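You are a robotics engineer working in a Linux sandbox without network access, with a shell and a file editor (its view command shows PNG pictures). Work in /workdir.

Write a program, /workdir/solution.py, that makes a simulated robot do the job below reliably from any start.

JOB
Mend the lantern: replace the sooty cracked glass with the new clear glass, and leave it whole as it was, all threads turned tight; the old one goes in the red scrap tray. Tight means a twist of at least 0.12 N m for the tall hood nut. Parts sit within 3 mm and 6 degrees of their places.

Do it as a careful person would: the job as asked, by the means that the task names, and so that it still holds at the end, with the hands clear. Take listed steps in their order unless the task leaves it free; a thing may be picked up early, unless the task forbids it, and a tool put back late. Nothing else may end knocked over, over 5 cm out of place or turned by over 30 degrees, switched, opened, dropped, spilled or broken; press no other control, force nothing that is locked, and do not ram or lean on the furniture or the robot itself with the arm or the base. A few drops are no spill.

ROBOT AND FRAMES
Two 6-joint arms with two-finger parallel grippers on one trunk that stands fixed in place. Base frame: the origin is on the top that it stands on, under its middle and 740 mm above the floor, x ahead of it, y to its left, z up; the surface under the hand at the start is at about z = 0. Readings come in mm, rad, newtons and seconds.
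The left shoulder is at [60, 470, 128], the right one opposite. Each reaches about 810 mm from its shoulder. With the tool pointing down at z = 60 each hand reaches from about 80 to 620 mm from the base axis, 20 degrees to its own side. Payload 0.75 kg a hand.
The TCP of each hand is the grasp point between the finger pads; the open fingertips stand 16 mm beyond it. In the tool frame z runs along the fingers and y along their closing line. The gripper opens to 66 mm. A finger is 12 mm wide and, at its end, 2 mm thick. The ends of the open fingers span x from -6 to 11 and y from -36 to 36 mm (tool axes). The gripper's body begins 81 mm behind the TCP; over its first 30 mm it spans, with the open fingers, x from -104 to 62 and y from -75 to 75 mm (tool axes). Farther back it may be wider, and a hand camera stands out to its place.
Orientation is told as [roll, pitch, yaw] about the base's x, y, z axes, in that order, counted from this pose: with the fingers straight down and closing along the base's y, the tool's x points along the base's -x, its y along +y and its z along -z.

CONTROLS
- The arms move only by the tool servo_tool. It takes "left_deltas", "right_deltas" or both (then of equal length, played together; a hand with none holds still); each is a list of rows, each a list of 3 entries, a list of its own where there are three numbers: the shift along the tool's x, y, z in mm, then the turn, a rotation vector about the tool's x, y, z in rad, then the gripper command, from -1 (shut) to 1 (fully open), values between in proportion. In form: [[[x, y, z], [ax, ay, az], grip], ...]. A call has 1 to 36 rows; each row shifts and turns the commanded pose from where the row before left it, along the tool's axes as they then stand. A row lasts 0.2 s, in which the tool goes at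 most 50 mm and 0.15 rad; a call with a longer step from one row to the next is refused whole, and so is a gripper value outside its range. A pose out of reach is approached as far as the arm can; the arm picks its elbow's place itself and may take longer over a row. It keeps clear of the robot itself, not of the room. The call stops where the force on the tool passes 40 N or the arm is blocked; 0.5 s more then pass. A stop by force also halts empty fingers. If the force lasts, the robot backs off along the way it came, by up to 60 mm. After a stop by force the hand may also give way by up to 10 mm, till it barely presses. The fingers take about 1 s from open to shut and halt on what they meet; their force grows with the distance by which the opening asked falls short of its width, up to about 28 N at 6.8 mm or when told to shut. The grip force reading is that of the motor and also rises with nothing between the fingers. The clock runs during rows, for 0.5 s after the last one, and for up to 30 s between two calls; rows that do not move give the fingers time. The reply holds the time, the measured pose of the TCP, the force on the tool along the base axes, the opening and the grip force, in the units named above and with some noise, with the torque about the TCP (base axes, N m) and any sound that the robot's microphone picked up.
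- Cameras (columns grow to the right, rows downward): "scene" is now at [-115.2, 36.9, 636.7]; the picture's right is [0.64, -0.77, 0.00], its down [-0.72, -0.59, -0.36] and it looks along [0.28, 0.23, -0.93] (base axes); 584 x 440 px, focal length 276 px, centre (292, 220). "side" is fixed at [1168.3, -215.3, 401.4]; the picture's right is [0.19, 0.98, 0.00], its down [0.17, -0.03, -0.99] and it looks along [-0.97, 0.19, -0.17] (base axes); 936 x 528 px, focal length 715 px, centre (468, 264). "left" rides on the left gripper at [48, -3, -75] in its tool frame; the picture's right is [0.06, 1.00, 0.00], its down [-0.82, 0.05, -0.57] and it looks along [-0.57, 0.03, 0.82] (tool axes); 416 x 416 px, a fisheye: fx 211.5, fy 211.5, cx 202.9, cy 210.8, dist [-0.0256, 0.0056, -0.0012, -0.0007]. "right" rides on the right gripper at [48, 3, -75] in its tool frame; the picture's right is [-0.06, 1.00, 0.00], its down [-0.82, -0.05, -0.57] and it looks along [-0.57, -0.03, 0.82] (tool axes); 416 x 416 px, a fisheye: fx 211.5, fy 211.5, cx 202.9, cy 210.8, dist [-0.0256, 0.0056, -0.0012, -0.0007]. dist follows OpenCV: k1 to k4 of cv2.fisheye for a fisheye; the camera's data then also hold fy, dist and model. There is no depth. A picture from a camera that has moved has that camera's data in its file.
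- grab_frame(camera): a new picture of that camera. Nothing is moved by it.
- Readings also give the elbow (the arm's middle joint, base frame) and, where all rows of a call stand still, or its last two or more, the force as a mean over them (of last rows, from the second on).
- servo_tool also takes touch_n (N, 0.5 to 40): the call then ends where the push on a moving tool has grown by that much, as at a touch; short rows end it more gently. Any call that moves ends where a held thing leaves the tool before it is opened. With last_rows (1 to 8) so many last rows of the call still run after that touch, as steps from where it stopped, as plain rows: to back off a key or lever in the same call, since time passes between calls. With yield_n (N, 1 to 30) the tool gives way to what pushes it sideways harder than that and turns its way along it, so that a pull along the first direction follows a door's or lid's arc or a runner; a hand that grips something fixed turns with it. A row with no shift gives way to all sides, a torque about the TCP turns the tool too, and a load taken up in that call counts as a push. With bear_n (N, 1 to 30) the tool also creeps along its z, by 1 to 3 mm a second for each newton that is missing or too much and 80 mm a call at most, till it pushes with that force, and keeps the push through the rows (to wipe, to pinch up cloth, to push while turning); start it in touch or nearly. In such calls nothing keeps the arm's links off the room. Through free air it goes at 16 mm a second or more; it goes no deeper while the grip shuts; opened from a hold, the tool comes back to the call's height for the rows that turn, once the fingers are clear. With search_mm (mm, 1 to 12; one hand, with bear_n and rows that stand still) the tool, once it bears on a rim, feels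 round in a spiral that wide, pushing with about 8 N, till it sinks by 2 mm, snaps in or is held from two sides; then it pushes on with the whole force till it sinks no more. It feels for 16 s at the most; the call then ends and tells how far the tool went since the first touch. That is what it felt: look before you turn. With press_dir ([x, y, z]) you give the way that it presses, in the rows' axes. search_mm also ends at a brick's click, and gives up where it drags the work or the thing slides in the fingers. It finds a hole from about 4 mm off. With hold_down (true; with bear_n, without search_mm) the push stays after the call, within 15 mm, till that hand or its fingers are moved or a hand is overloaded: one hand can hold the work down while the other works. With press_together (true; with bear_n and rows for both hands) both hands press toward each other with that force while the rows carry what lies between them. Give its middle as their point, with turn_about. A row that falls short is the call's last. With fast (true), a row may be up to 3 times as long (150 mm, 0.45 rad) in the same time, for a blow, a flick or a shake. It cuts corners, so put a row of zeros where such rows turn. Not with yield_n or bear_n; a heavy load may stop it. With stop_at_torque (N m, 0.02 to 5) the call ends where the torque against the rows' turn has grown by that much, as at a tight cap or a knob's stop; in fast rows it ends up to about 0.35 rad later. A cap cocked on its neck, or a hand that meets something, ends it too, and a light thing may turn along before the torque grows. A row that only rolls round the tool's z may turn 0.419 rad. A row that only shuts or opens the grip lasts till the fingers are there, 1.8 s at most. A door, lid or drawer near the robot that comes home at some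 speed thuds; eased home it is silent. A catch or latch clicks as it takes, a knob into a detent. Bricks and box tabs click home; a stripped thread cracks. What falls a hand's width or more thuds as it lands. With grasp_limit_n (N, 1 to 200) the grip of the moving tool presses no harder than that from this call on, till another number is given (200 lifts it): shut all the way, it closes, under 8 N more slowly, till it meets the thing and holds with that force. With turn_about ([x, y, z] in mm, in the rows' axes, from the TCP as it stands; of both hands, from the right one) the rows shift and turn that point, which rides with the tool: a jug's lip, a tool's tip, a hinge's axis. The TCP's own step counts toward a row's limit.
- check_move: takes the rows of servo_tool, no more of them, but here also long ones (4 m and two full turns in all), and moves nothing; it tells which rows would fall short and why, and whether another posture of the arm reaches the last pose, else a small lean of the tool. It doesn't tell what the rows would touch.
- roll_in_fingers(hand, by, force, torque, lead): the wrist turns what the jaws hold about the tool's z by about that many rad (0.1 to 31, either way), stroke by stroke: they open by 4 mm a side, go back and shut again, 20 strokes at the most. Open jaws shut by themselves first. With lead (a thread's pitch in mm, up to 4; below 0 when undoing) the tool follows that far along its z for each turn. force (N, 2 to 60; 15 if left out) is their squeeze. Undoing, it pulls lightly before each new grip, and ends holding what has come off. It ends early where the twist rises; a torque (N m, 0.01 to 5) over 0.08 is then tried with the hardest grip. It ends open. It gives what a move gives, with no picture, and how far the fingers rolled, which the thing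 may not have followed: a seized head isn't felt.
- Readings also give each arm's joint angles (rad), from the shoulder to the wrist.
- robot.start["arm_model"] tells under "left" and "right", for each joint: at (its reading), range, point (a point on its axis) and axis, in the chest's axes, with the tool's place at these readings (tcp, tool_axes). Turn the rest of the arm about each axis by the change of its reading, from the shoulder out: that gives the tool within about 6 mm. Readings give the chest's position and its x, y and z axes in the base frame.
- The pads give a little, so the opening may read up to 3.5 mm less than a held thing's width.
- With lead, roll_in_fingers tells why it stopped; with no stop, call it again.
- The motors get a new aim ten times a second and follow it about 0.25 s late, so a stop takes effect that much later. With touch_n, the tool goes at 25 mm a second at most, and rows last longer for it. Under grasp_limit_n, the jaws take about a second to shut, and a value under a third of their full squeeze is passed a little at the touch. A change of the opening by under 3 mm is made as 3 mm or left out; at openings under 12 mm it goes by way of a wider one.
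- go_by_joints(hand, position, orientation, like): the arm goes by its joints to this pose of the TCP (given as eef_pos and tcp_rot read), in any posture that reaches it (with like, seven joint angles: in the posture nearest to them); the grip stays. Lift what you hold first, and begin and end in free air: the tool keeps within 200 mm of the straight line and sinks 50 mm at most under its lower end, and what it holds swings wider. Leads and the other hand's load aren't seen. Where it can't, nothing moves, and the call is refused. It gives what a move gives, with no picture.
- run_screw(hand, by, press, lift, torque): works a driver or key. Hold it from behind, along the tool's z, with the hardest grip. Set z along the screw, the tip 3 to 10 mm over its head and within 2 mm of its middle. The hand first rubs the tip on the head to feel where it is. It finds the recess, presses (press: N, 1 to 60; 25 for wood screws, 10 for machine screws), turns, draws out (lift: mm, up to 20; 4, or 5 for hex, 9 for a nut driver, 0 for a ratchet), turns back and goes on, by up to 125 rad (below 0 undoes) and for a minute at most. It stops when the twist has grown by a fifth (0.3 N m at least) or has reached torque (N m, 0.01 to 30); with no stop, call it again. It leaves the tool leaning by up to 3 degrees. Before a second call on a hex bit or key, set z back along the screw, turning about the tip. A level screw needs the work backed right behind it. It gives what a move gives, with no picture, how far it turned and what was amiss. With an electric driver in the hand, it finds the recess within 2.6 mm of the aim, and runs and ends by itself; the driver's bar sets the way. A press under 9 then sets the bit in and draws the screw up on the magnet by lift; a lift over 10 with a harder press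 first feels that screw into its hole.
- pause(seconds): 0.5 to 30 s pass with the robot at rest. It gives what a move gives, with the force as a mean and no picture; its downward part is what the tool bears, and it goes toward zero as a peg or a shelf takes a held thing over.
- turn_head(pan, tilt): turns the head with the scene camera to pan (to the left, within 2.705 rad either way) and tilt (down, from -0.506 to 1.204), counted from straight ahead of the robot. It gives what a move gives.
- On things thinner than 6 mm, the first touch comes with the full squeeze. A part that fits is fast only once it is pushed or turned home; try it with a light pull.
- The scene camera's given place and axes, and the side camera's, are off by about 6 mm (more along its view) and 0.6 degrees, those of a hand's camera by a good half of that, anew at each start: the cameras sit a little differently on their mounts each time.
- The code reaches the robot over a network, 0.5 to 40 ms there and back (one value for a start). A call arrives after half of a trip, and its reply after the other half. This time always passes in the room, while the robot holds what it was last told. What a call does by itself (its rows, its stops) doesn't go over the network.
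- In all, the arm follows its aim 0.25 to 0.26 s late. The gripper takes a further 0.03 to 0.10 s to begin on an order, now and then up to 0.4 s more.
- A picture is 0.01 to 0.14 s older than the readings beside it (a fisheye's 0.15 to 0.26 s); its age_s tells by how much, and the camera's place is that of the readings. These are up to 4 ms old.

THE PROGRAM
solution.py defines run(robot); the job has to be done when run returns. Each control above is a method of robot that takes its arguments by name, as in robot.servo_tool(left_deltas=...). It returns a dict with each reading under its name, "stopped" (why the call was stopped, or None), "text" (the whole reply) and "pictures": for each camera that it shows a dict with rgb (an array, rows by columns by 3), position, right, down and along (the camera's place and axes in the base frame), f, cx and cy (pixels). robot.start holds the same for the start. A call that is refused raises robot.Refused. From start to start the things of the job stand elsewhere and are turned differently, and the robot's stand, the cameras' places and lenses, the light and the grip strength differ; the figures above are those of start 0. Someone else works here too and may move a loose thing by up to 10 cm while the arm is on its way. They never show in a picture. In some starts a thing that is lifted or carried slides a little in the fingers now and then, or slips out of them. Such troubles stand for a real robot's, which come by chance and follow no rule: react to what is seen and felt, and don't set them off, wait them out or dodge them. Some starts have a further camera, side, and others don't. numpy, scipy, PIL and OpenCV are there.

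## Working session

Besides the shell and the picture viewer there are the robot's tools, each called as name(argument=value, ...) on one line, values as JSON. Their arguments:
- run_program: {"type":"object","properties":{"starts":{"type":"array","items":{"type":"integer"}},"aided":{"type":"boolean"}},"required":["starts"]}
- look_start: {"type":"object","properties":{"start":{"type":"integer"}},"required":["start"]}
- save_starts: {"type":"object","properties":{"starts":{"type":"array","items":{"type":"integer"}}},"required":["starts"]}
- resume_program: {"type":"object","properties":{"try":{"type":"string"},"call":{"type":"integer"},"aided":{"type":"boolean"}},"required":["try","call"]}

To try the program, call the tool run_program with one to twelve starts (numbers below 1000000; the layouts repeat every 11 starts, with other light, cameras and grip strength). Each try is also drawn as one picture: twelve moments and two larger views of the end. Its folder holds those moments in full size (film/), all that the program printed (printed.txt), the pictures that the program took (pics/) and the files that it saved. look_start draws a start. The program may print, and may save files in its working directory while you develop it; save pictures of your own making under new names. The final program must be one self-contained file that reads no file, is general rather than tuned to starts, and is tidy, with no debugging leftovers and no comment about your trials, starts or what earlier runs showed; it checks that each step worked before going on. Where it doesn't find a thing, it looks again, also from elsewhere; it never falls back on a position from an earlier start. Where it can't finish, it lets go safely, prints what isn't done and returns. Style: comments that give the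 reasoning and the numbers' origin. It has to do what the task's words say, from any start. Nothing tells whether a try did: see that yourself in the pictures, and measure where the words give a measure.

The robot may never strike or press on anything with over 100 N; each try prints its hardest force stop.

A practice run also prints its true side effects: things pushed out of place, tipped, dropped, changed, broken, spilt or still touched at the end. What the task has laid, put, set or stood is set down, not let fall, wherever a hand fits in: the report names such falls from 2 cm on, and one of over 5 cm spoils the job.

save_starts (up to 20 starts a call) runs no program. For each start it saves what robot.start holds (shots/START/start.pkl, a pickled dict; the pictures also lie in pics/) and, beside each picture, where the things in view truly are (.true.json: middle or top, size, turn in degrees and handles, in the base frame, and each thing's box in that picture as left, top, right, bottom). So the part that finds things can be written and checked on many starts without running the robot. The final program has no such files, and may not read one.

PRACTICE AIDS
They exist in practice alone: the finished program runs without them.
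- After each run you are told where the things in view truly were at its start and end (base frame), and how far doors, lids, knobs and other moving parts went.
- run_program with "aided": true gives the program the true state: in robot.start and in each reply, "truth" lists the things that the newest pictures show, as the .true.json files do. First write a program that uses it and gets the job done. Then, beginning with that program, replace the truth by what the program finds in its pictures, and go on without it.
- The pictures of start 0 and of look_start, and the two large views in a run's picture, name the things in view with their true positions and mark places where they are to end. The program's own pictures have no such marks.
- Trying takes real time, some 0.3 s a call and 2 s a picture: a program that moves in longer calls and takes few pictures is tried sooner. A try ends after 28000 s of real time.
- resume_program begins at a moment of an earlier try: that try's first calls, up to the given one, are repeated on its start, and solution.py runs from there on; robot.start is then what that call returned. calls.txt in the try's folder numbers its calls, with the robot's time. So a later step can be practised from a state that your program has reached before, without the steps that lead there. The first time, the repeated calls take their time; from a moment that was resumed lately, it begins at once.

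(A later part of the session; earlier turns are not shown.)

```bash
cd /workdir && ls && ls src dev runs && cat dev/build.sh && cat src/10_geometry.py src/20_vision.py
```

```text
__pycache__
dev
pics
runs
shots
solution.py
src
start0
dev:
base0.py
base1.py
build.sh
cal1.pkl
cal1.py
cal2.pkl
cal2.py
cal3.pkl
cal3.py
cal4.pkl
cal4.py
e1.py
e2.py
e3.py
e4.py
e5.py
e6.py
e7.py
elib.py
geo.py
geom0.py
harness.py
lag.py
lib.py
m.png
mont.py
ov.py
ov0.png
ov1.png
ov2.py
ovs.png
show.py
t1.py
t10.py
t2.py
t3.py
t4.py
t5.py
t6.py
t7.py
t8.py
t9.py
vis0.py
z.png

runs:
002_start0
003_start1
003_start10
003_start12
003_start3
003_start5
003_start9
004_start3
004_start5
005_start3
006_start3
007_start3
008_start3
009_start3
010_start3
010_start8
011_start22
011_start23
011_start24
011_start25
011_start26
011_start27
011_start28
011_start29
011_start30
011_start31
011_start32
012_start6

src:
10_geometry.py
20_vision.py
30_parts.py
35_fingers.py
40_arm.py
#!/bin/bash
# usage: build.sh [experiment.py]
cd /workdir; cat src/*.py > solution.py
if [ -n "$1" ]; then cat dev/harness.py "$1" >> solution.py; fi
python3 -m py_compile solution.py
import functools
import itertools

import cv2
import numpy as np
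from scipy.ndimage import gaussian_filter1d
from scipy.optimize import least_squares
from scipy.spatial.transform import Rotation

# ----------------------------------------------------------------------------------------------
# Geometry.  Lengths are in mm, angles in rad; a pose is a 4 x 4 matrix.
# ----------------------------------------------------------------------------------------------

UP = np.array([0.0, 0.0, 1.0])
FINGERS_DOWN = np.diag([-1.0, 1.0, -1.0])       # the tool's axes at roll = pitch = yaw = 0


class Trouble(Exception):
    """A step that could not be done; the text says which."""


def rot_x(a):
    c, s = np.cos(a), np.sin(a)
    return np.array([[1.0, 0, 0], [0, c, -s], [0, s, c]])


def rot_y(a):
    c, s = np.cos(a), np.sin(a)
    return np.array([[c, 0, s], [0, 1.0, 0], [-s, 0, c]])


def rot_z(a):
    c, s = np.cos(a), np.sin(a)
    return np.array([[c, -s, 0], [s, c, 0], [0, 0, 1.0]])


def rot_exp(vector):
    return cv2.Rodrigues(np.array(vector, float))[0]


def rot_log(R):
    return Rotation.from_matrix(R).as_rotvec()


def pose(p=(0, 0, 0), R=np.eye(3)):
    T = np.eye(4)
    T[:3, :3], T[:3, 3] = R, p
    return T


def inv(T):
    return pose(-T[:3, :3].T @ T[:3, 3], T[:3, :3].T)


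def apply(T, points):
    return np.asarray(points, float) @ T[:3, :3].T + T[:3, 3]


def nudge(v):
    """The pose made of a shift v[:3] and a rotation vector v[3:]."""
    return pose(v[:3], rot_exp(v[3:6]))


def twist(T):
    """The inverse of nudge."""
    return np.r_[T[:3, 3], rot_log(T[:3, :3])]


def moved(T, shift):
    """T shifted along the base axes."""
    return pose(T[:3, 3] + shift, T[:3, :3])


def upright(xy, z=0.0, yaw=0.0):
    return pose([xy[0], xy[1], z], rot_z(yaw))


def pointing_down(p, yaw, lean=0.0):
    """A tool pose; lean swings the fingertips forward, the way that the hand camera looks."""
    return pose(p, rot_z(yaw) @ rot_y(-lean) @ FINGERS_DOWN)


def yaw_of(T):
    return np.arctan2(T[1, 0], T[0, 0])


def tilt_of(T):
    return np.arccos(min(abs(T[2, 2]), 1.0))


def bearing(v):
    return np.arctan2(v[1], v[0])


def heading(a):
    return np.array([np.cos(a), np.sin(a)])


def wrap(a, period=2 * np.pi):
    return (a + period / 2) % period - period / 2


def norm(v):
    return np.linalg.norm(v, axis=-1)


def ramp(x, none, full):
    """0 at none, 1 at full."""
    return np.clip((x - none) / (full - none), 0, 1)


def straight(A, B, step=25.0, turn=0.1):
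    """Poses from A (left out) to B on a straight line."""
    shift, spin = B[:3, 3] - A[:3, 3], rot_log(A[:3, :3].T @ B[:3, :3])
    n = int(max(1, np.ceil(norm(shift) / step), np.ceil(norm(spin) / turn)))
    return [pose(A[:3, 3] + shift * i / n, A[:3, :3] @ rot_exp(spin * i / n)) for i in range(1, n + 1)]


class Linkage:
    """One arm's six joints.  The lengths are those between the points of robot.start["arm_model"]."""
    UPPER = np.array([60.0, 0.0, 300.0])
    FOREARM, HAND = 300.0, 199.8
    # The joints' ranges less room for their reading errors; the elbow also stays bent a little,
    # since a stretched arm cannot correct its reach.
    LOW = np.array([-2.9, -1.7, 0.42, -1.2, 0.35, -2.92])
    HIGH = np.array([2.9, 1.17, 2.9, 1.2, 2.15, 2.92])

    def __init__(self, side):
        self.sign = 1 if side == "right" else -1        # the left arm counts its rolls the other way
        self.shoulder = np.array([60.0, -470.0 * self.sign, 128.0])

    def chain(self, q):
        """Elbow, wrist and tool pose at the joint angles q."""
        s = self.sign
        upper = rot_z(s * q[0]) @ rot_y(q[1])
        fore = upper @ rot_y(q[2])
        tool = fore @ rot_z(s * q[3]) @ rot_y(q[4]) @ rot_z(s * q[5])
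        elbow = self.shoulder + upper @ self.UPPER
        wrist = elbow + fore[:, 2] * self.FOREARM
        return elbow, wrist, pose(wrist + tool[:, 2] * self.HAND, tool)

    def forward(self, q):
        return self.chain(q)[2]

    def inverse(self, T):
        """The joint angles with the elbow up; beyond its reach the arm is stretched toward T."""
        w = T[:3, 3] - self.HAND * T[:3, 2] - self.shoulder
        a, b, crank = norm(self.UPPER), self.FOREARM, np.arctan2(self.UPPER[0], self.UPPER[2])
        bend = np.arccos(np.clip((w @ w - a * a - b * b) / (2 * a * b), -1, 1))
        lift = np.arctan2(norm(w[:2]), w[2]) - np.arctan2(b * np.sin(bend), a + b * np.cos(bend))
        M = (rot_z(bearing(w)) @ rot_y(lift + bend)).T @ T[:3, :3]
        s = self.sign
        return np.array([s * bearing(w), lift - crank, bend + crank, s * np.arctan2(M[1, 2], M[0, 2]),
                         np.arccos(np.clip(M[2, 2], -1, 1)), s * np.arctan2(M[2, 1], -M[2, 0])])

    def allows(self, q):
        return bool(np.all(q > self.LOW) and np.all(q < self.HIGH))


# ----------------------------------------------------------------------------------------------
# Pictures, and the fitting of known shapes to their edges.
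# ----------------------------------------------------------------------------------------------

class Picture:
    """A camera's picture with its lens model; self.pose is the camera's pose in the base frame."""

    def __init__(self, data):
        self.rgb = np.asarray(data["rgb"], np.float32)
        u, _, v = np.linalg.svd(np.column_stack([data["right"], data["down"], data["along"]]))
        self.pose = pose(data["position"], u @ v)
        self.f, self.dist = data["f"], data.get("dist")
        self.centre = np.array([data["cx"], data["cy"]]) - 0.5      # pixel middles at whole numbers
        rows, cols = self.rgb.shape[:2]
        self.clear = np.zeros((rows, cols), np.float32)             # 1 where the room is in view
        self.clear[3:-3, 3:-3] = 1
        if self.dist is not None:                                   # the fisheye's image circle
            self.clear[norm(np.dstack(np.meshgrid(np.arange(cols), np.arange(rows))) - self.centre) > 210] = 0

    def project(self, P):
        """Pixels of points given in the camera's frame."""
        if self.dist is None:
            return P[..., :2] / np.maximum(P[..., 2:], 1e-3) * self.f + self.centre
        r = np.maximum(norm(P[..., :2]), 1e-9)
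        angle = np.arctan2(r, P[..., 2])
        a2, k = np.minimum(angle * angle, 1.7), self.dist
        angle = angle * (1 + a2 * (k[0] + a2 * (k[1] + a2 * (k[2] + a2 * k[3]))))
        return P[..., :2] * (self.f * angle / r)[..., None] + self.centre

    def pixels(self, P):
        """Pixels of points given in the base frame."""
        return self.project(apply(inv(self.pose), P))

    def sample(self, uv, image=None, how=cv2.INTER_LINEAR):
        image = self.rgb if image is None else image
        flat = np.clip(uv, -50, 2000).astype(np.float32).reshape(-1, 2)
        spare = -len(flat) % 512                                    # remap wants a 2-D map of modest size
        grid = np.vstack([flat, np.zeros((spare, 2), np.float32)]).reshape(-1, 512, 2)
        out = cv2.remap(image, grid, None, how).reshape((-1,) + image.shape[2:])
        return out[:len(flat)].reshape(uv.shape[:-1] + image.shape[2:])

    def sees(self, uv):
        return self.sample(uv, self.clear) > 0.99

    def cover(self, P, margin=3):
        """Leave out the polygon P (camera frame) from all that is looked at."""
        outline = np.round(np.clip(self.project(P), -2000, 2000)).astype(np.int32)
        cv2.fillPoly(self.clear, [outline], 0)
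        cv2.polylines(self.clear, [outline], True, 0, 2 * margin)

    def tints(self):
        """Per pixel the logs of red over green, of blue over green, and of green, less the table's.

        The pale green table fills most of any view, so this takes out colour cast and exposure.
        """
        red, green, blue = np.log(cv2.GaussianBlur(self.rgb, (0, 0), 0.7) + 8).transpose(2, 0, 1)
        tints = np.dstack([red - green, blue - green, green])
        pale = (red < green - 0.02) & (red > green - 0.3) & (blue < green - 0.03) & (green > 4.2) & (self.clear > 0)
        return tints - np.median(tints[pale], axis=0) if pale.any() else tints

    def share(self, colour, P):
        """How well points (base frame) match a colour, from 0 to 1, and whether they are in view."""
        uv = self.pixels(P)
        return colour(*np.moveaxis(self.sample(uv, self.tints), -1, 0)), self.sees(uv)

    def edges(self, P, tangent, reach):
        """Search across a curve (camera frame) for the nearest clear edge within reach pixels.

        Gives the edge's pixels, the normals, and the step in colour per pixel (0 for none found).
        """
        uv = self.project(P)
        along = self.project(P + 0.1 * tangent) - uv
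        along /= np.maximum(norm(along), 1e-9)[:, None]
        normal = along[:, ::-1] * [1, -1]
        s = np.arange(-reach - 3, reach + 3.01, 0.5)
        across = uv[:, None] + s[:, None] * normal[:, None]
        profile = sum(self.sample(across + k * along[:, None], how=cv2.INTER_CUBIC) for k in (-0.8, 0, 0.8)) / 3
        g = 2 * norm(gaussian_filter1d(profile, 1.2, axis=1, order=1))
        inner = g[:, 1:-1]
        peak = (inner >= g[:, :-2]) & (inner > g[:, 2:]) & (np.abs(s[1:-1]) <= reach)
        score = peak * np.sqrt(inner) * np.exp(-0.5 * (s[1:-1] / (0.7 * reach)) ** 2)
        i, row = score.argmax(1) + 1, np.arange(len(P))
        before, top, after = g[row, i - 1], g[row, i], g[row, i + 1]
        found = (score.max(1) > 0) & (top > 4)                      # the grain stays under 4 levels a pixel
        offset = found * (s[i] + 0.25 * (before - after) / np.minimum(before - 2 * top + after, -1e-6))
        return uv + offset[:, None] * normal, normal, found * top


class Shape:
    """The edges of a thing in its own frame, and the upright cylinders that can hide them."""

    def __init__(self, *parts):
        self.curves, self.walls, self.solids = [], [], []       # a curve: points, tangents, whether round the axis
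        for part in parts:
            self.curves += part.curves
            self.walls += part.walls
            self.solids += part.solids

    def ring(self, r, z, x=0.0, arc=(0, 2 * np.pi)):
        n = int(np.clip(r * 3, 14, 150) * (arc[1] - arc[0]) / (2 * np.pi)) + 1
        a = arc[0] + (np.arange(n) + 0.5) * (arc[1] - arc[0]) / n
        P = np.column_stack([x + r * np.cos(a), r * np.sin(a), np.full(n, float(z))])
        self.curves.append((P, np.column_stack([-np.sin(a), np.cos(a), 0 * a]), x == 0))
        return self

    def edge(self, a, b, n):
        along = np.subtract(b, a) / norm(np.subtract(b, a))
        self.curves.append((np.linspace(a, b, n), np.tile(along, (n, 1)), False))
        return self

    def rectangle(self, length, width, z, corner):
        """Four sides that stop short of the rounded corners."""
        x, y = length / 2, width / 2
        for s in (-1, 1):
            self.edge((corner - x, s * y, z), (x - corner, s * y, z), 40)
            self.edge((s * x, corner - y, z), (s * x, y - corner, z), 40)
        return self

    def solid(self, r, low, high, x=0.0):
        self.solids.append((x, r, low, high))
        return self

    def post(self, r, low, high, x=0.0):
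        """A solid whose side shows an outline, which depends on where it is seen from."""
        self.walls.append((x, r, low, high))
        return self.solid(r, low, high, x)

    def at(self, x, z):
        """A copy that stands elsewhere in the plane y = 0."""
        copy = Shape()
        copy.curves = [(P + [x, 0, z], tangent, round_ and x == 0) for P, tangent, round_ in self.curves]
        copy.walls, copy.solids = ([(u + x, r, low + z, high + z) for u, r, low, high in cylinders]
                                   for cylinders in (self.walls, self.solids))
        return copy

    def only(self, round_):
        """Just the rings round the axis, which look alike however it is turned, or just the rest."""
        part = Shape()
        part.curves, part.solids = [c for c in self.curves if c[2] == round_], self.solids if round_ else []
        return part

    def hides(self, P, eye):
        sight = eye - P
        rise = np.where(np.abs(sight[:, 2]) < 1e-9, 1e-9, sight[:, 2])
        hidden = np.zeros(len(P), bool)
        for x, r, low, high in self.solids:                     # each taken 0.15 small, so as not to hide its own rim
            a, b = (low + 0.15 - P[:, 2]) / rise, (high - 0.15 - P[:, 2]) / rise
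            first, last = np.maximum(np.minimum(a, b), 0), np.minimum(np.maximum(a, b), 1)
            off = P[:, :2] - [x, 0]
            t = np.clip(-(off * sight[:, :2]).sum(1) / np.maximum(norm(sight[:, :2]) ** 2, 1e-9), first, last)
            hidden |= (last > first) & (norm(off + t[:, None] * sight[:, :2]) < r - 0.15)
        return hidden

    def in_sight(self, T, cover=()):
        """The edge points that a camera sees with the shape at T in its frame, and their tangents.

        cover lists other shapes that may be in the way, each with its pose in the camera's frame.
        """
        eye, outline = inv(T)[:3, 3], Shape(self)
        for x, r, low, high in self.walls:
            to_eye = eye[:2] - [x, 0]
            if norm(to_eye) > max(1.3 * r, 0.15 * abs(eye[2] - high)):      # seen end on, a side has no outline
                for side in (-1, 1):
                    px, py = [x, 0] + r * heading(bearing(to_eye) + side * np.arccos(r / norm(to_eye)))
                    outline.edge((px, py, low + 1), (px, py, high - 1), int((high - low) / 4) + 2)
        P, tangent = (np.concatenate([curve[i] for curve in outline.curves]) for i in (0, 1))
        keep = ~self.hides(P, eye)
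        for other, where in cover:
            keep &= ~other.hides(apply(inv(where) @ T, P), inv(where)[:3, 3])
        return P[keep], tangent[keep]


def offsets(sideways=0.0, step=1.0, heights=(0.0,), turns=(0.0,)):
    """Rows of x, y, z and turn about z: a disc of shifts, at each of some heights and turns."""
    g = np.arange(-np.ceil(sideways / step), np.ceil(sideways / step) + 1) * step
    rows = np.stack(np.meshgrid(g, g, heights, turns), axis=-1).reshape(-1, 4)
    return rows[norm(rows[:, :2]) <= sideways + step / 2]


def search(picture, shape, guess, trials, count=3, cover=()):
    """Of the poses guess + offset (camera frame), the few distinct ones whose outline meets most edges."""
    P, tangent = shape.in_sight(guess, cover)
    if len(P) < 6:
        return [guess]
    thin = max(1, len(P) // 70)
    spin = np.exp(1j * trials[:, 3:])

    def pixels(points):
        xy = (points[:, 0] + 1j * points[:, 1]) * spin
        placed = np.stack([xy.real, xy.imag, points[:, 2] + 0 * xy.real], axis=-1) + trials[:, None, :3]
        return picture.project(apply(guess, placed))

    uv = pixels(P[::thin])
    along = pixels(P[::thin] + 0.1 * tangent[::thin]) - uv
    along /= np.maximum(norm(along), 1e-9)[..., None]
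    soft = cv2.GaussianBlur(picture.rgb, (0, 0), 0.9)
    du, dv = (picture.sample(uv, cv2.Sobel(soft, cv2.CV_32F, *d, scale=1 / 8)) for d in ((1, 0), (0, 1)))
    across = norm(du * along[..., 1:] - dv * along[..., :1]) - norm(du * along[..., :1] + dv * along[..., 1:])
    seen = picture.sees(uv)
    # Capped, so that a whole faint outline beats a few glaring edges.
    score = (seen * across / (np.abs(across) + 4)).sum(1) / np.maximum(seen.sum(1), 0.6 * uv.shape[1])
    best = []
    while len(best) < count and score.max() > -2:
        i = score.argmax()
        best.append(guess @ pose(trials[i, :3], rot_z(trials[i, 3])))
        score[norm(uv - uv[i]).mean(1) < 3] = -2
    return best


class Fit:
    """A shape's pose in the camera's frame, found by pulling its outline onto the picture's edges.

    spread tells how far the first guess may be off: shift along and turn about the shape's own axes.
    Afterwards support is the share of the visible outline that lies on an edge, seen the number of
    points in sight, and info the inverse covariance that the picture alone gives to the pose.
    """
    EDGE_NOISE = 0.25       # px, scatter of single edge points about a true outline

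    def __init__(self, picture, shape, guess, spread, reaches=(5, 3, 2, 1.5), cover=()):
        self.pose, prior = guess, np.diag(1 / np.square(spread))
        self.info, self.support, self.seen = np.zeros((6, 6)), 0.0, 0
        for reach in reaches:
            P, tangent = shape.in_sight(self.pose, cover)
            keep = picture.sees(picture.project(apply(self.pose, P))) if len(P) else np.zeros(0, bool)
            P, tangent = P[keep], tangent[keep]
            self.seen = len(P)
            if self.seen < 6:
                self.support = 0.0
                return
            uv, normal, step = picture.edges(apply(self.pose, P), tangent @ self.pose[:3, :3].T, reach)

            def misses(T):
                return ((picture.project(apply(T, P)) - uv) * normal).sum(1)

            noise = max(self.EDGE_NOISE, reach / 6)
            for scale in noise * np.array([4, 2, 1.4, 1, 1]):       # from lenient to strict with outliers
                miss = misses(self.pose)
                J = np.column_stack([(misses(self.pose @ nudge(d)) - miss) / 1e-4 for d in np.eye(6) * 1e-4])
                weight = np.minimum(step / 16, 1) ** 2 / (1 + (miss / scale) ** 2) / noise ** 2
                self.info = J.T @ (J * weight[:, None])
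                pull = J.T @ (weight * miss) + prior @ twist(inv(guess) @ self.pose)
                self.pose = self.pose @ nudge(-np.linalg.solve(self.info + prior, pull))
            self.support = np.mean((step > 0) & (np.abs(misses(self.pose)) < 0.6))


class Pattern:
    """Points of an upright thing that show a colour, and points round it that do not."""

    def __init__(self, colour, inside, outside):
        self.colour, self.points = colour, np.vstack([inside, outside])
        self.weights = np.r_[np.full(len(inside), 1 / len(inside)), np.full(len(outside), -1 / len(outside))]

    def find(self, pictures, middle, half, step, turns=(0.0,), heights=(0.0,), shun=()):
        """Its best place within half of middle (x, y, z) and away from the places to shun: score (to 1) and pose."""
        rim, n = int(norm(self.points[:, :2]).max() / step) + 2, 2 * int(half / step) + 1
        g = (np.arange(n + 2 * rim) - rim - n // 2) * step
        xy = np.dstack(np.meshgrid(middle[0] + g, middle[1] + g, indexing="ij"))
        places = xy[rim:-rim, rim:-rim]
        allowed = np.all([norm(places - p) > 20 for p in shun] + [norm(places - middle[:2]) <= half], axis=0)
        best = (-1.0, pose(middle))
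        for z in middle[2] + np.array(heights):
            plans = {}
            for level in np.unique(self.points[:, 2]):
                views = [p.share(self.colour, np.dstack([xy, np.full(xy.shape[:2], z + level)])) for p in pictures]
                plans[level] = sum(seen * (match - 0.5) for match, seen in views) / np.maximum(
                    sum(seen for _, seen in views), 1)
            for turn in turns:
                cells = np.round((self.points @ rot_z(turn).T)[:, :2] / step).astype(int) + rim
                score = allowed * sum(w * plans[level][i:i + n, j:j + n]
                                      for (i, j), level, w in zip(cells, self.points[:, 2], self.weights))
                if score.max() > best[0]:
                    best = score.max(), upright(places.reshape(-1, 2)[score.argmax()], z, turn)
        return best
```

```bash
cd /workdir && cat src/30_parts.py src/35_fingers.py src/40_arm.py
```

```text
# ----------------------------------------------------------------------------------------------
# The things of the job.  Each has its origin in the middle of its top.  The sizes were measured
# on pictures of the calibrated hand camera, the colours as Picture.tints gives them.
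# ----------------------------------------------------------------------------------------------

def table_green(red, blue, light):
    return ramp(np.hypot(red, blue), 0.09, 0.05) * ramp(light, -1.0, -0.7)


def enamel_green(red, blue, light):
    return ramp(red, -0.15, -0.35)


def brass_yellow(red, blue, light):
    return ramp(blue, -0.25, -0.45) * ramp(red, 0.05, 0.15) * ramp(red + blue, 0.15, 0.0)


def tray_red(red, blue, light):
    return ramp(red, 0.35, 0.5) * ramp(red + blue, 0.3, 0.5) * ramp(light, -1.4, -1.0)


def board_orange(red, blue, light):
    return ramp(red, 0.12, 0.2) * ramp(red, 0.6, 0.5) * ramp(blue, 0.03, -0.05) * ramp(light, -0.9, -0.6)


def paper_white(red, blue, light):
    return ramp(np.minimum(red, blue), 0.02, 0.06) * ramp(red, 0.3, 0.2) * ramp(light, -0.6, -0.3)


def circles(radii, z, n=24):
    return np.array([(*(r * heading(2 * np.pi * i / n)), z) for r in radii for i in range(n)])


def frames(length, width, insets, z):
    """Points along a rectangle's sides, at each inset from them."""
    return np.array([(*(np.array(p) * s * [length / 2 - d, width / 2 - d]), z) for d in insets for s in (-1, 1)
                     for t in np.linspace(-0.8, 0.8, 6) for p in ((t, 1), (1, t))])


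class Kind:
    """What is known beforehand about one kind of thing."""

    def __init__(self, height, radius, shape=None, pattern=None, period=0.0, seat=None, grip=None):
        self.height, self.radius, self.shape, self.pattern = height, radius, shape, pattern
        self.period = period        # the turn after which it looks the same; 0 for a round thing
        self.seat = seat            # the height of its top over the table when it is on the lantern
        if grip:
            # Its width between the pads, the opening to come down with, the TCP's height over its top, and
            # the squeeze in N.
            self.width, self.opening, self.grip_z, self.squeeze = grip


STUD_X, STUD_R, HOLE_R = 52.0, 2.9, 3.3


def tank_shape():
    """The deck, and the two rods, each with a shoulder for the collar and a threaded stud above it."""
    shape = Shape().ring(58.0, -83.5).solid(58.0, -86.0, -83.5)
    for x in (-STUD_X, STUD_X):
        shape.ring(5.8, -13.3, x).solid(5.8, -16.0, -13.3, x).ring(STUD_R, -0.8, x).post(STUD_R, -13.0, -0.8, x)
    return shape


def collar_shape():
    """A tube on a disc with two ears."""
    shape = Shape().ring(15.8, 0.0).ring(19.0, 0.0).solid(19.0, -16.0, 0.0).solid(37.0, -19.0, -16.0)
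    for s in (-1, 1):
        shape.ring(37.0, -16.3, arc=s * np.pi / 2 + np.array([-1.28, 1.28])).ring(HOLE_R, -16.0, s * STUD_X)
        shape.edge((s * 61.0, -5.0, -16.3), (s * 61.0, 5.0, -16.3), 6)
        for y in (-9.0, 9.0):
            shape.edge((s * 38.0, y, -16.3), (s * 57.0, y, -16.3), 12)
        for x in (38.0, 45.0, 52.0):
            shape.solid(9.0, -19.0, -16.0, s * x)
    return shape


def hood_shape():
    """A flat brim with two holes, and a dome."""
    shape = Shape().ring(64.0, -26.6).solid(64.0, -29.0, -26.6).solid(25.0, -26.6, -7.0).solid(16.0, -7.0, -2.0)
    return shape.ring(HOLE_R, -26.6, -STUD_X).ring(HOLE_R, -26.6, STUD_X)


def nut_shape():
    """A knurled head with a bore, on a thinner shank."""
    head = Shape().ring(11.0, 0.0).ring(2.7, 0.0).post(11.0, -12.0, 0.0).ring(11.0, -12.0)
    return head.post(6.5, -30.0, -12.0).ring(6.5, -30.0)


def leaflet_points(across, heights):
    """Points of the leaflet's sheet, which leans back by 31 degrees; across is a list of y."""
    return np.array([(0.6 * z, y, z) for z in heights for y in across])


TANK = Kind(149.0, 66.0, tank_shape(), period=np.pi)
GLASS = Kind(70.0, 29.0, Shape().ring(29.0, 0.0).ring(26.0, 0.0), seat=136.0, grip=(58.0, 66.0, -8.0, 10))
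COLLAR = Kind(19.0, 62.0, collar_shape(), period=np.pi, seat=155.0, grip=(37.6, 52.0, 2.5, 12))
HOOD = Kind(29.0, 64.0, hood_shape(), Pattern(enamel_green, circles((44, 52, 60), -26.6), circles((68, 75), -26.6)),
            np.pi, seat=168.0, grip=(49.7, 66.0, -6.0, 15))
NUT = Kind(30.0, 11.0, nut_shape(), Pattern(brass_yellow, circles((5, 8.5), 0.0, 12), circles((18,), 0.0, 12)),
           seat=172.0, grip=(21.0, 32.0, 3.0, 10))
TRAY = Kind(25.0, 85.0, Shape().rectangle(130.0, 110.0, 0.0, 10.0),
            Pattern(tray_red, frames(130, 110, (6, 16, 35), 0.0), frames(130, 110, (-8, -16), 0.0)), np.pi)
BOARD = Kind(8.0, 78.0, Shape().rectangle(110.0, 110.0, 0.0, 4.0),
             Pattern(board_orange, frames(110, 110, (4, 12, 30), 0.0), frames(110, 110, (-5, -12), 0.0)), np.pi / 2)
LEAFLET = Pattern(paper_white, leaflet_points(np.linspace(-200, 200, 9), (15, 75, 135, 195, 255)),
                  np.vstack([leaflet_points((-230, 230), (15, 75, 135, 195, 255)),
                             leaflet_points(np.linspace(-200, 200, 5), (-15, 290))]))


def finger_edges(width):
    shape = Shape()
    for s in (-1, 1):
        for a, b, n in FINGER_EDGES:
            shape.edge(*[(x, s * (y + width / 2), z) for x, y, z in (a, b)], n)
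    return shape

FINGER_EDGES = (((6.32, 0.0, 15.46), (1.16, 0.0, 15.3), 6), ((8.99, 3.2, 12.34), (16.43, 19.63, -24.95), 24),
                ((-2.34, 0.24, 12.18), (-21.8, 5.69, -40.51), 30))
FINGER_OUTLINE = np.array([(-1.2, 0, 15.4), (8.4, 0, 15.6), (8.4, 1.9, 15.4), (18, 23, -33), (22, 60, -33), (22, 110, -70),
                           (-20, 60, -75), (-26, 4, -75), (-26, 6.8, -52)])

# ----------------------------------------------------------------------------------------------
# The arms.
# ----------------------------------------------------------------------------------------------

def camera_mount(side):
    """The hand camera's nominal pose in the tool frame, from the robot's data."""
    s = 1 if side == "right" else -1
    u, _, v = np.linalg.svd([[-0.06 * s, -0.8167, -0.574], [0.9982, -0.049 * s, -0.0346 * s], [0, -0.575, 0.818]])
    return pose([48.0, 2.8 * s, -74.3], u @ v)


class Calibration:
    """What the pictures have taught about an arm: where its tool and camera truly are.

    The joints' readings are off by amounts that stay the same through a start, shoulder and elbow
    sag with the reach, and the camera sits off its mount.  These 14 numbers are fitted, along with
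    the place of one upright thing (the mark), to sightings of it and of the hand's own fingers.
    """
    SPREAD = np.r_[0.025, 0.015, 0.025, 0.05, 0.025, 0.05,      # joint offsets: together the stated 2 to 6 degrees
                   3.0, 3.0, 7.0, 0.005, 0.005, 0.005,          # camera: the stated 3 mm and 0.3 degrees
                   0.005, 0.01,                                 # sag at full reach
                   8.0, 8.0, 0.2, 0.1]                          # the mark: x, y as surveyed, its known height, its turn
    # What the readings cannot repeat: an encoder step is 0.0015 rad, and the gears have play.
    SLACK = np.diag(np.square([0.35, 0.35, 0.35, 0.003, 0.003, 0.003]))
    FINGER_SLACK = np.diag(np.square([0.15, 0.15, 0.15, 0.002, 0.002, 0.002]))

    def __init__(self, links, side):
        self.links, self.nominal = links, camera_mount(side)
        self.values, self.surveyed = np.zeros(18), np.eye(4)
        self.sightings, self.fingers = [], []

    def error(self, q, v=None):
        """True joint angles less the readings."""
        v = self.values if v is None else v
        upper, fore = np.sin(q[1] + 0.2), np.sin(q[1] + q[2])
        return v[:6] + np.r_[0, v[12] * (upper + fore) / 2, v[13] * fore, 0, 0, 0]

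    def mount(self, v=None):
        return self.nominal @ nudge((self.values if v is None else v)[6:12])

    def mark(self, v=None):
        v = self.values if v is None else v
        return self.surveyed @ pose(v[14:17], rot_z(v[17]))

    def true_pose(self, q, v=None):
        return self.links.forward(q + self.error(q, v))

    def readings_for(self, T):
        q = self.links.inverse(T)
        return q - self.error(q - self.error(q))

    def begin(self, mark):
        """Start afresh on a mark that stands at about this pose."""
        self.surveyed, self.sightings = mark, []
        self.values[14:] = 0

    @staticmethod
    def weights(fit, slack):
        return np.linalg.cholesky(np.linalg.inv(np.linalg.inv(fit.info + 1e-6 * np.eye(6)) + slack)).T

    def saw_mark(self, q, fit):
        """Take in a sighting.  Gives the worst of all sightings' misses, in units of their expected scatter."""
        self.sightings.append((q, inv(fit.pose), self.weights(fit, self.SLACK)))
        return self.solve()

    def saw_fingers(self, fit):
        self.fingers.append((inv(fit.pose), self.weights(fit, self.FINGER_SLACK)))
        self.solve()

    def solve(self):
        def misses(v):
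            mount, mark = self.mount(v), self.mark(v)
            return np.concatenate(
                [v / self.SPREAD] + [W @ twist(seen @ inv(mount)) for seen, W in self.fingers]
                + [W @ twist(seen @ inv(self.true_pose(q, v) @ mount) @ mark) for q, seen, W in self.sightings])

        self.values = least_squares(misses, self.values, x_scale=self.SPREAD, loss="soft_l1", f_scale=2.0, max_nfev=20).x
        return np.abs(misses(self.values)[len(self.values):]).max()


class Arm:
    """An arm that is moved by true poses: calibration and the joints' friction are allowed for."""
    # Half the band in which a joint's friction lets its command move without it, from small steps to and fro.
    PLAY = np.radians([0.1, 0.42, 0.3, 0.16, 0.2, 0.1])

    def __init__(self, robot, side):
        self.robot, self.side = robot, side
        self.links = Linkage(side)
        self.cal = Calibration(self.links, side)
        self.load, self.grasp = None, None          # the thing that it holds, and that thing's pose in the tool frame
        self.take(robot.start)
        self.grip = float(np.clip(self.width / 33.0 - 1, -1, 1))
        self.forget_command()

    # -- state

    def take(self, reply):
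        s = self.side
        axes = Rotation.from_euler("xyz", reply[s + "_tcp_rot"]).as_matrix() @ FINGERS_DOWN
        self.q = self.links.inverse(pose(reply[s + "_eef_pos"], axes))
        self.width = reply[s + "_gripper_width"]
        self.force = np.array(reply.get(s + "_mean force", reply[s + "_wrist_force"]))
        self.twisting = -np.array(reply[s + "_ft_torque"]) @ axes[:, 2]     # N m against a roll about the tool's z
        self.reply = reply

    def forget_command(self):
        """After a stop the robot takes the measured pose for the commanded one."""
        self.command, self.lean = self.q.copy(), np.zeros(6)

    @property
    def tool(self):
        return self.cal.true_pose(self.q)

    def azimuth(self, p):
        return bearing(p[:2] - self.links.shoulder[:2])

    def distance(self, p):
        return norm(p[:2] - self.links.shoulder[:2])

    def reaches(self, T):
        return self.links.allows(self.cal.readings_for(T))

    # -- moving

    def rows(self, commands, step=45.0, turn=0.14):
        """The rows that lead through these joint angles; the robot takes 50 mm and 0.15 rad a row."""
        rows, last = [], self.links.forward(self.command)
        for q in commands:
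            for T in straight(last, self.links.forward(q), step, turn):
                change = twist(inv(last) @ T)
                rows.append([change[:3].tolist(), change[3:].tolist(), self.grip])
                last = T
        return rows

    def run_rows(self, rows, **options):
        """Gives why the rows did not run to their end, or None."""
        for i in range(0, len(rows), 36):
            self.take(self.robot.servo_tool(**{self.side + "_deltas": rows[i:i + 36]}, **options))
            if self.reply["stopped"] or "out of reach" in self.reply["text"]:
                self.forget_command()
                return self.reply["stopped"] or "out of reach"
        return None

    def keeps_clear(self, poses):
        """Whether the robot would run through these poses without meeting its own body."""
        rows = self.rows([self.cal.readings_for(T) for T in poses], 1000.0, 1.0)
        return "short" not in self.robot.check_move(**{self.side + "_deltas": rows})["text"]

    def send(self, commands, **options):
        """Run through a list of commanded joint angles.  Gives why it stopped, or None."""
        before, lag = self.q, self.command - self.q
        stopped = self.run_rows(self.rows(commands), **options)
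        if not stopped:
            self.command = commands[-1]
            crept = np.clip(self.lean + (self.command - self.q - lag) / self.PLAY, -1, 1)
            self.lean = np.where(np.abs(self.q - before) > np.radians(0.1), np.sign(self.q - before), crept)
        return stopped

    def follow(self, joints, rest=1, **options):
        """Go through the given readings, with each joint's command led by its friction's band."""
        commands, last, lean = [], self.q, self.lean
        bias = self.command - self.q - self.lean * self.PLAY
        for q in joints:
            turning = np.abs(q - last) > np.radians(0.04)
            lean = np.where(turning, np.sign(q - last), lean)
            last = np.where(turning, q, last)
            commands.append(q + bias + lean * self.PLAY)
        return self.send(commands + commands[-1:] * rest, **options)

    def go(self, T, step=10.0, **options):
        """A straight move to the true pose T."""
        return self.follow([self.cal.readings_for(P) for P in straight(self.tool, T, step)], **options)

    def miss(self, T, point):
        """How far a point of the tool is from where the pose T has it, and the turn that is missing (base axes)."""
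        now = self.tool
        return apply(T, point) - apply(now, point), rot_log(T[:3, :3] @ now[:3, :3].T)

    def creep(self, shift, turn, point):
        """A small shift of a point of the tool, and a turn about the vertical, with the wrist's bends left alone.

        Those two joints stick and then jump by half a degree, which is 2 mm at the fingertips.
        """
        now = self.tool
        joints = [0, 1, 2, 5] if turn else [0, 1, 2]
        effects = []
        for j in joints:
            T = self.cal.true_pose(self.q + 1e-4 * np.eye(6)[j])
            effects.append(np.r_[apply(T, point) - apply(now, point), rot_log(T[:3, :3] @ now[:3, :3].T)[2]] / 1e-4)
        q = self.q.copy()
        q[joints] += 0.8 * np.linalg.solve(np.array(effects).T[:len(joints)], np.r_[shift, turn][:len(joints)])
        return self.follow([q], rest=0)

    def settle(self, T, point=(0, 0, 0), within=0.4, arm=0.0, heights=1.2):
        """Small steps till a point of the tool is where the pose T has it.  Gives the miss sideways.

        arm is how far from that point something else has to be in place, so that the turn about the vertical
        counts too.  The joints stick and slip, so each step is partly chance, and the demand eases as steps are spent.
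        """
        for attempt in range(20):
            shift, turn = self.miss(T, point)
            slack = within * (1 + attempt / 8)
            high, turned = abs(shift[2]) > heights * (1 + attempt / 8), abs(turn[2]) * arm > 0.8 * slack
            if attempt < 4 and norm(turn[:2]) > 0.015:
                stopped = self.follow([self.q + 0.85 * (self.cal.readings_for(T) - self.q)], rest=0)
            elif high or turned or norm(shift[:2]) > slack:
                stopped = self.creep(shift * [1, 1, high], turn[2] * turned, point)
            else:
                break
            if stopped:
                break
        return norm(self.miss(T, point)[0][:2])

    def lower(self, T, point, entry=0.0, within=0.4, arm=0.0, beyond=5.0):
        """Let what is held down toward the pose T till it bears on something.

        It is steered over its place till it is entry above T, where it meets what guides it; the hand starts
        6 mm or more above that.  Gives the height over T at which it bore, or None if it met nothing.
        """
        pushes, lags, steered = [], [], False
        for _ in range(60):
            shift = self.miss(T, point)[0]
            height = -shift[2]
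            if height < -beyond:
                return None
            if not steered and height < entry + 3.5:
                self.settle(moved(T, height * UP), point, within, arm, heights=3.0)
                steered = True
                continue
            aim = moved(T, height * UP) if not steered else self.tool
            if self.follow([self.cal.readings_for(moved(aim, -1.8 * UP))], rest=0):
                break
            # Sinking freely, the force reads the joints' friction alone, steady to about 1 N; the arm gives 2 N a mm.
            if len(pushes) >= 2 and self.force[2] > np.median(pushes[:5]) + 5.0:
                self.send([self.q + np.median(lags[:5], axis=0)])       # take the push off before the fingers open
                break
            pushes.append(self.force[2])
            lags.append(self.command - self.q)
        return -self.miss(T, point)[0][2]

    def roll(self, angle, rate=0.4, **options):
        """Turn the wrist alone, about the tool's z, by rate a row at the most."""
        n = int(np.ceil(abs(angle) / rate))
        stopped = self.run_rows([[[0, 0, 0], [0, 0, angle / n], self.grip]] * n, **options) if n else None
        if n and not stopped:
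            self.command = self.command + np.r_[np.zeros(5), self.links.sign * angle]
            self.lean = np.r_[self.lean[:5], np.sign(self.links.sign * angle)]
        return stopped

    def open_to(self, width):
        self.grip = float(np.clip(width / 33.0 - 1, -1, 1))
        self.send([self.command])

    def shut(self, squeeze):
        self.grip = -1.0
        self.send([self.command], grasp_limit_n=squeeze)

    def pause(self, seconds=0.5):
        self.take(self.robot.pause(seconds=seconds))

    # -- looking

    def look(self, mask_fingers=True):
        """A picture of the hand camera, with its calibrated pose."""
        self.pause()        # a picture is up to 0.26 s old, and the arm is as late again
        picture = Picture(self.robot.grab_frame(camera=self.side)["pictures"][self.side])
        picture.pose = self.tool @ self.cal.mount()
        if mask_fingers:
            for s in (-1, 1):
                corners = (FINGER_OUTLINE + [0, self.width / 2, 0]) * [1, s, 1]
                outline = np.vstack([np.linspace(a, b, 6) for a, b in zip(corners, np.roll(corners, -1, 0))])
                picture.cover(apply(inv(self.cal.mount()), outline))
            picture.clear[345:] = 0                                 # the gripper's body
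        return picture

    def look_at_fingers(self):
        """The empty fingers' edges tell where the camera sits on the hand."""
        picture, shape = self.look(mask_fingers=False), finger_edges(self.width)
        spread = [4, 4, 4, 0.005, 0.005, 0.005]
        shifts = (-8, 0, 8) if not self.cal.fingers else (0,)
        fit = max((Fit(picture, shape, inv(self.cal.mount() @ pose([0, 0, z])), spread, (9, 6, 4, 2.5, 1.5))
                   for z in shifts), key=lambda f: f.support)
        if fit.support > 0.7:
            self.cal.saw_fingers(fit)
```

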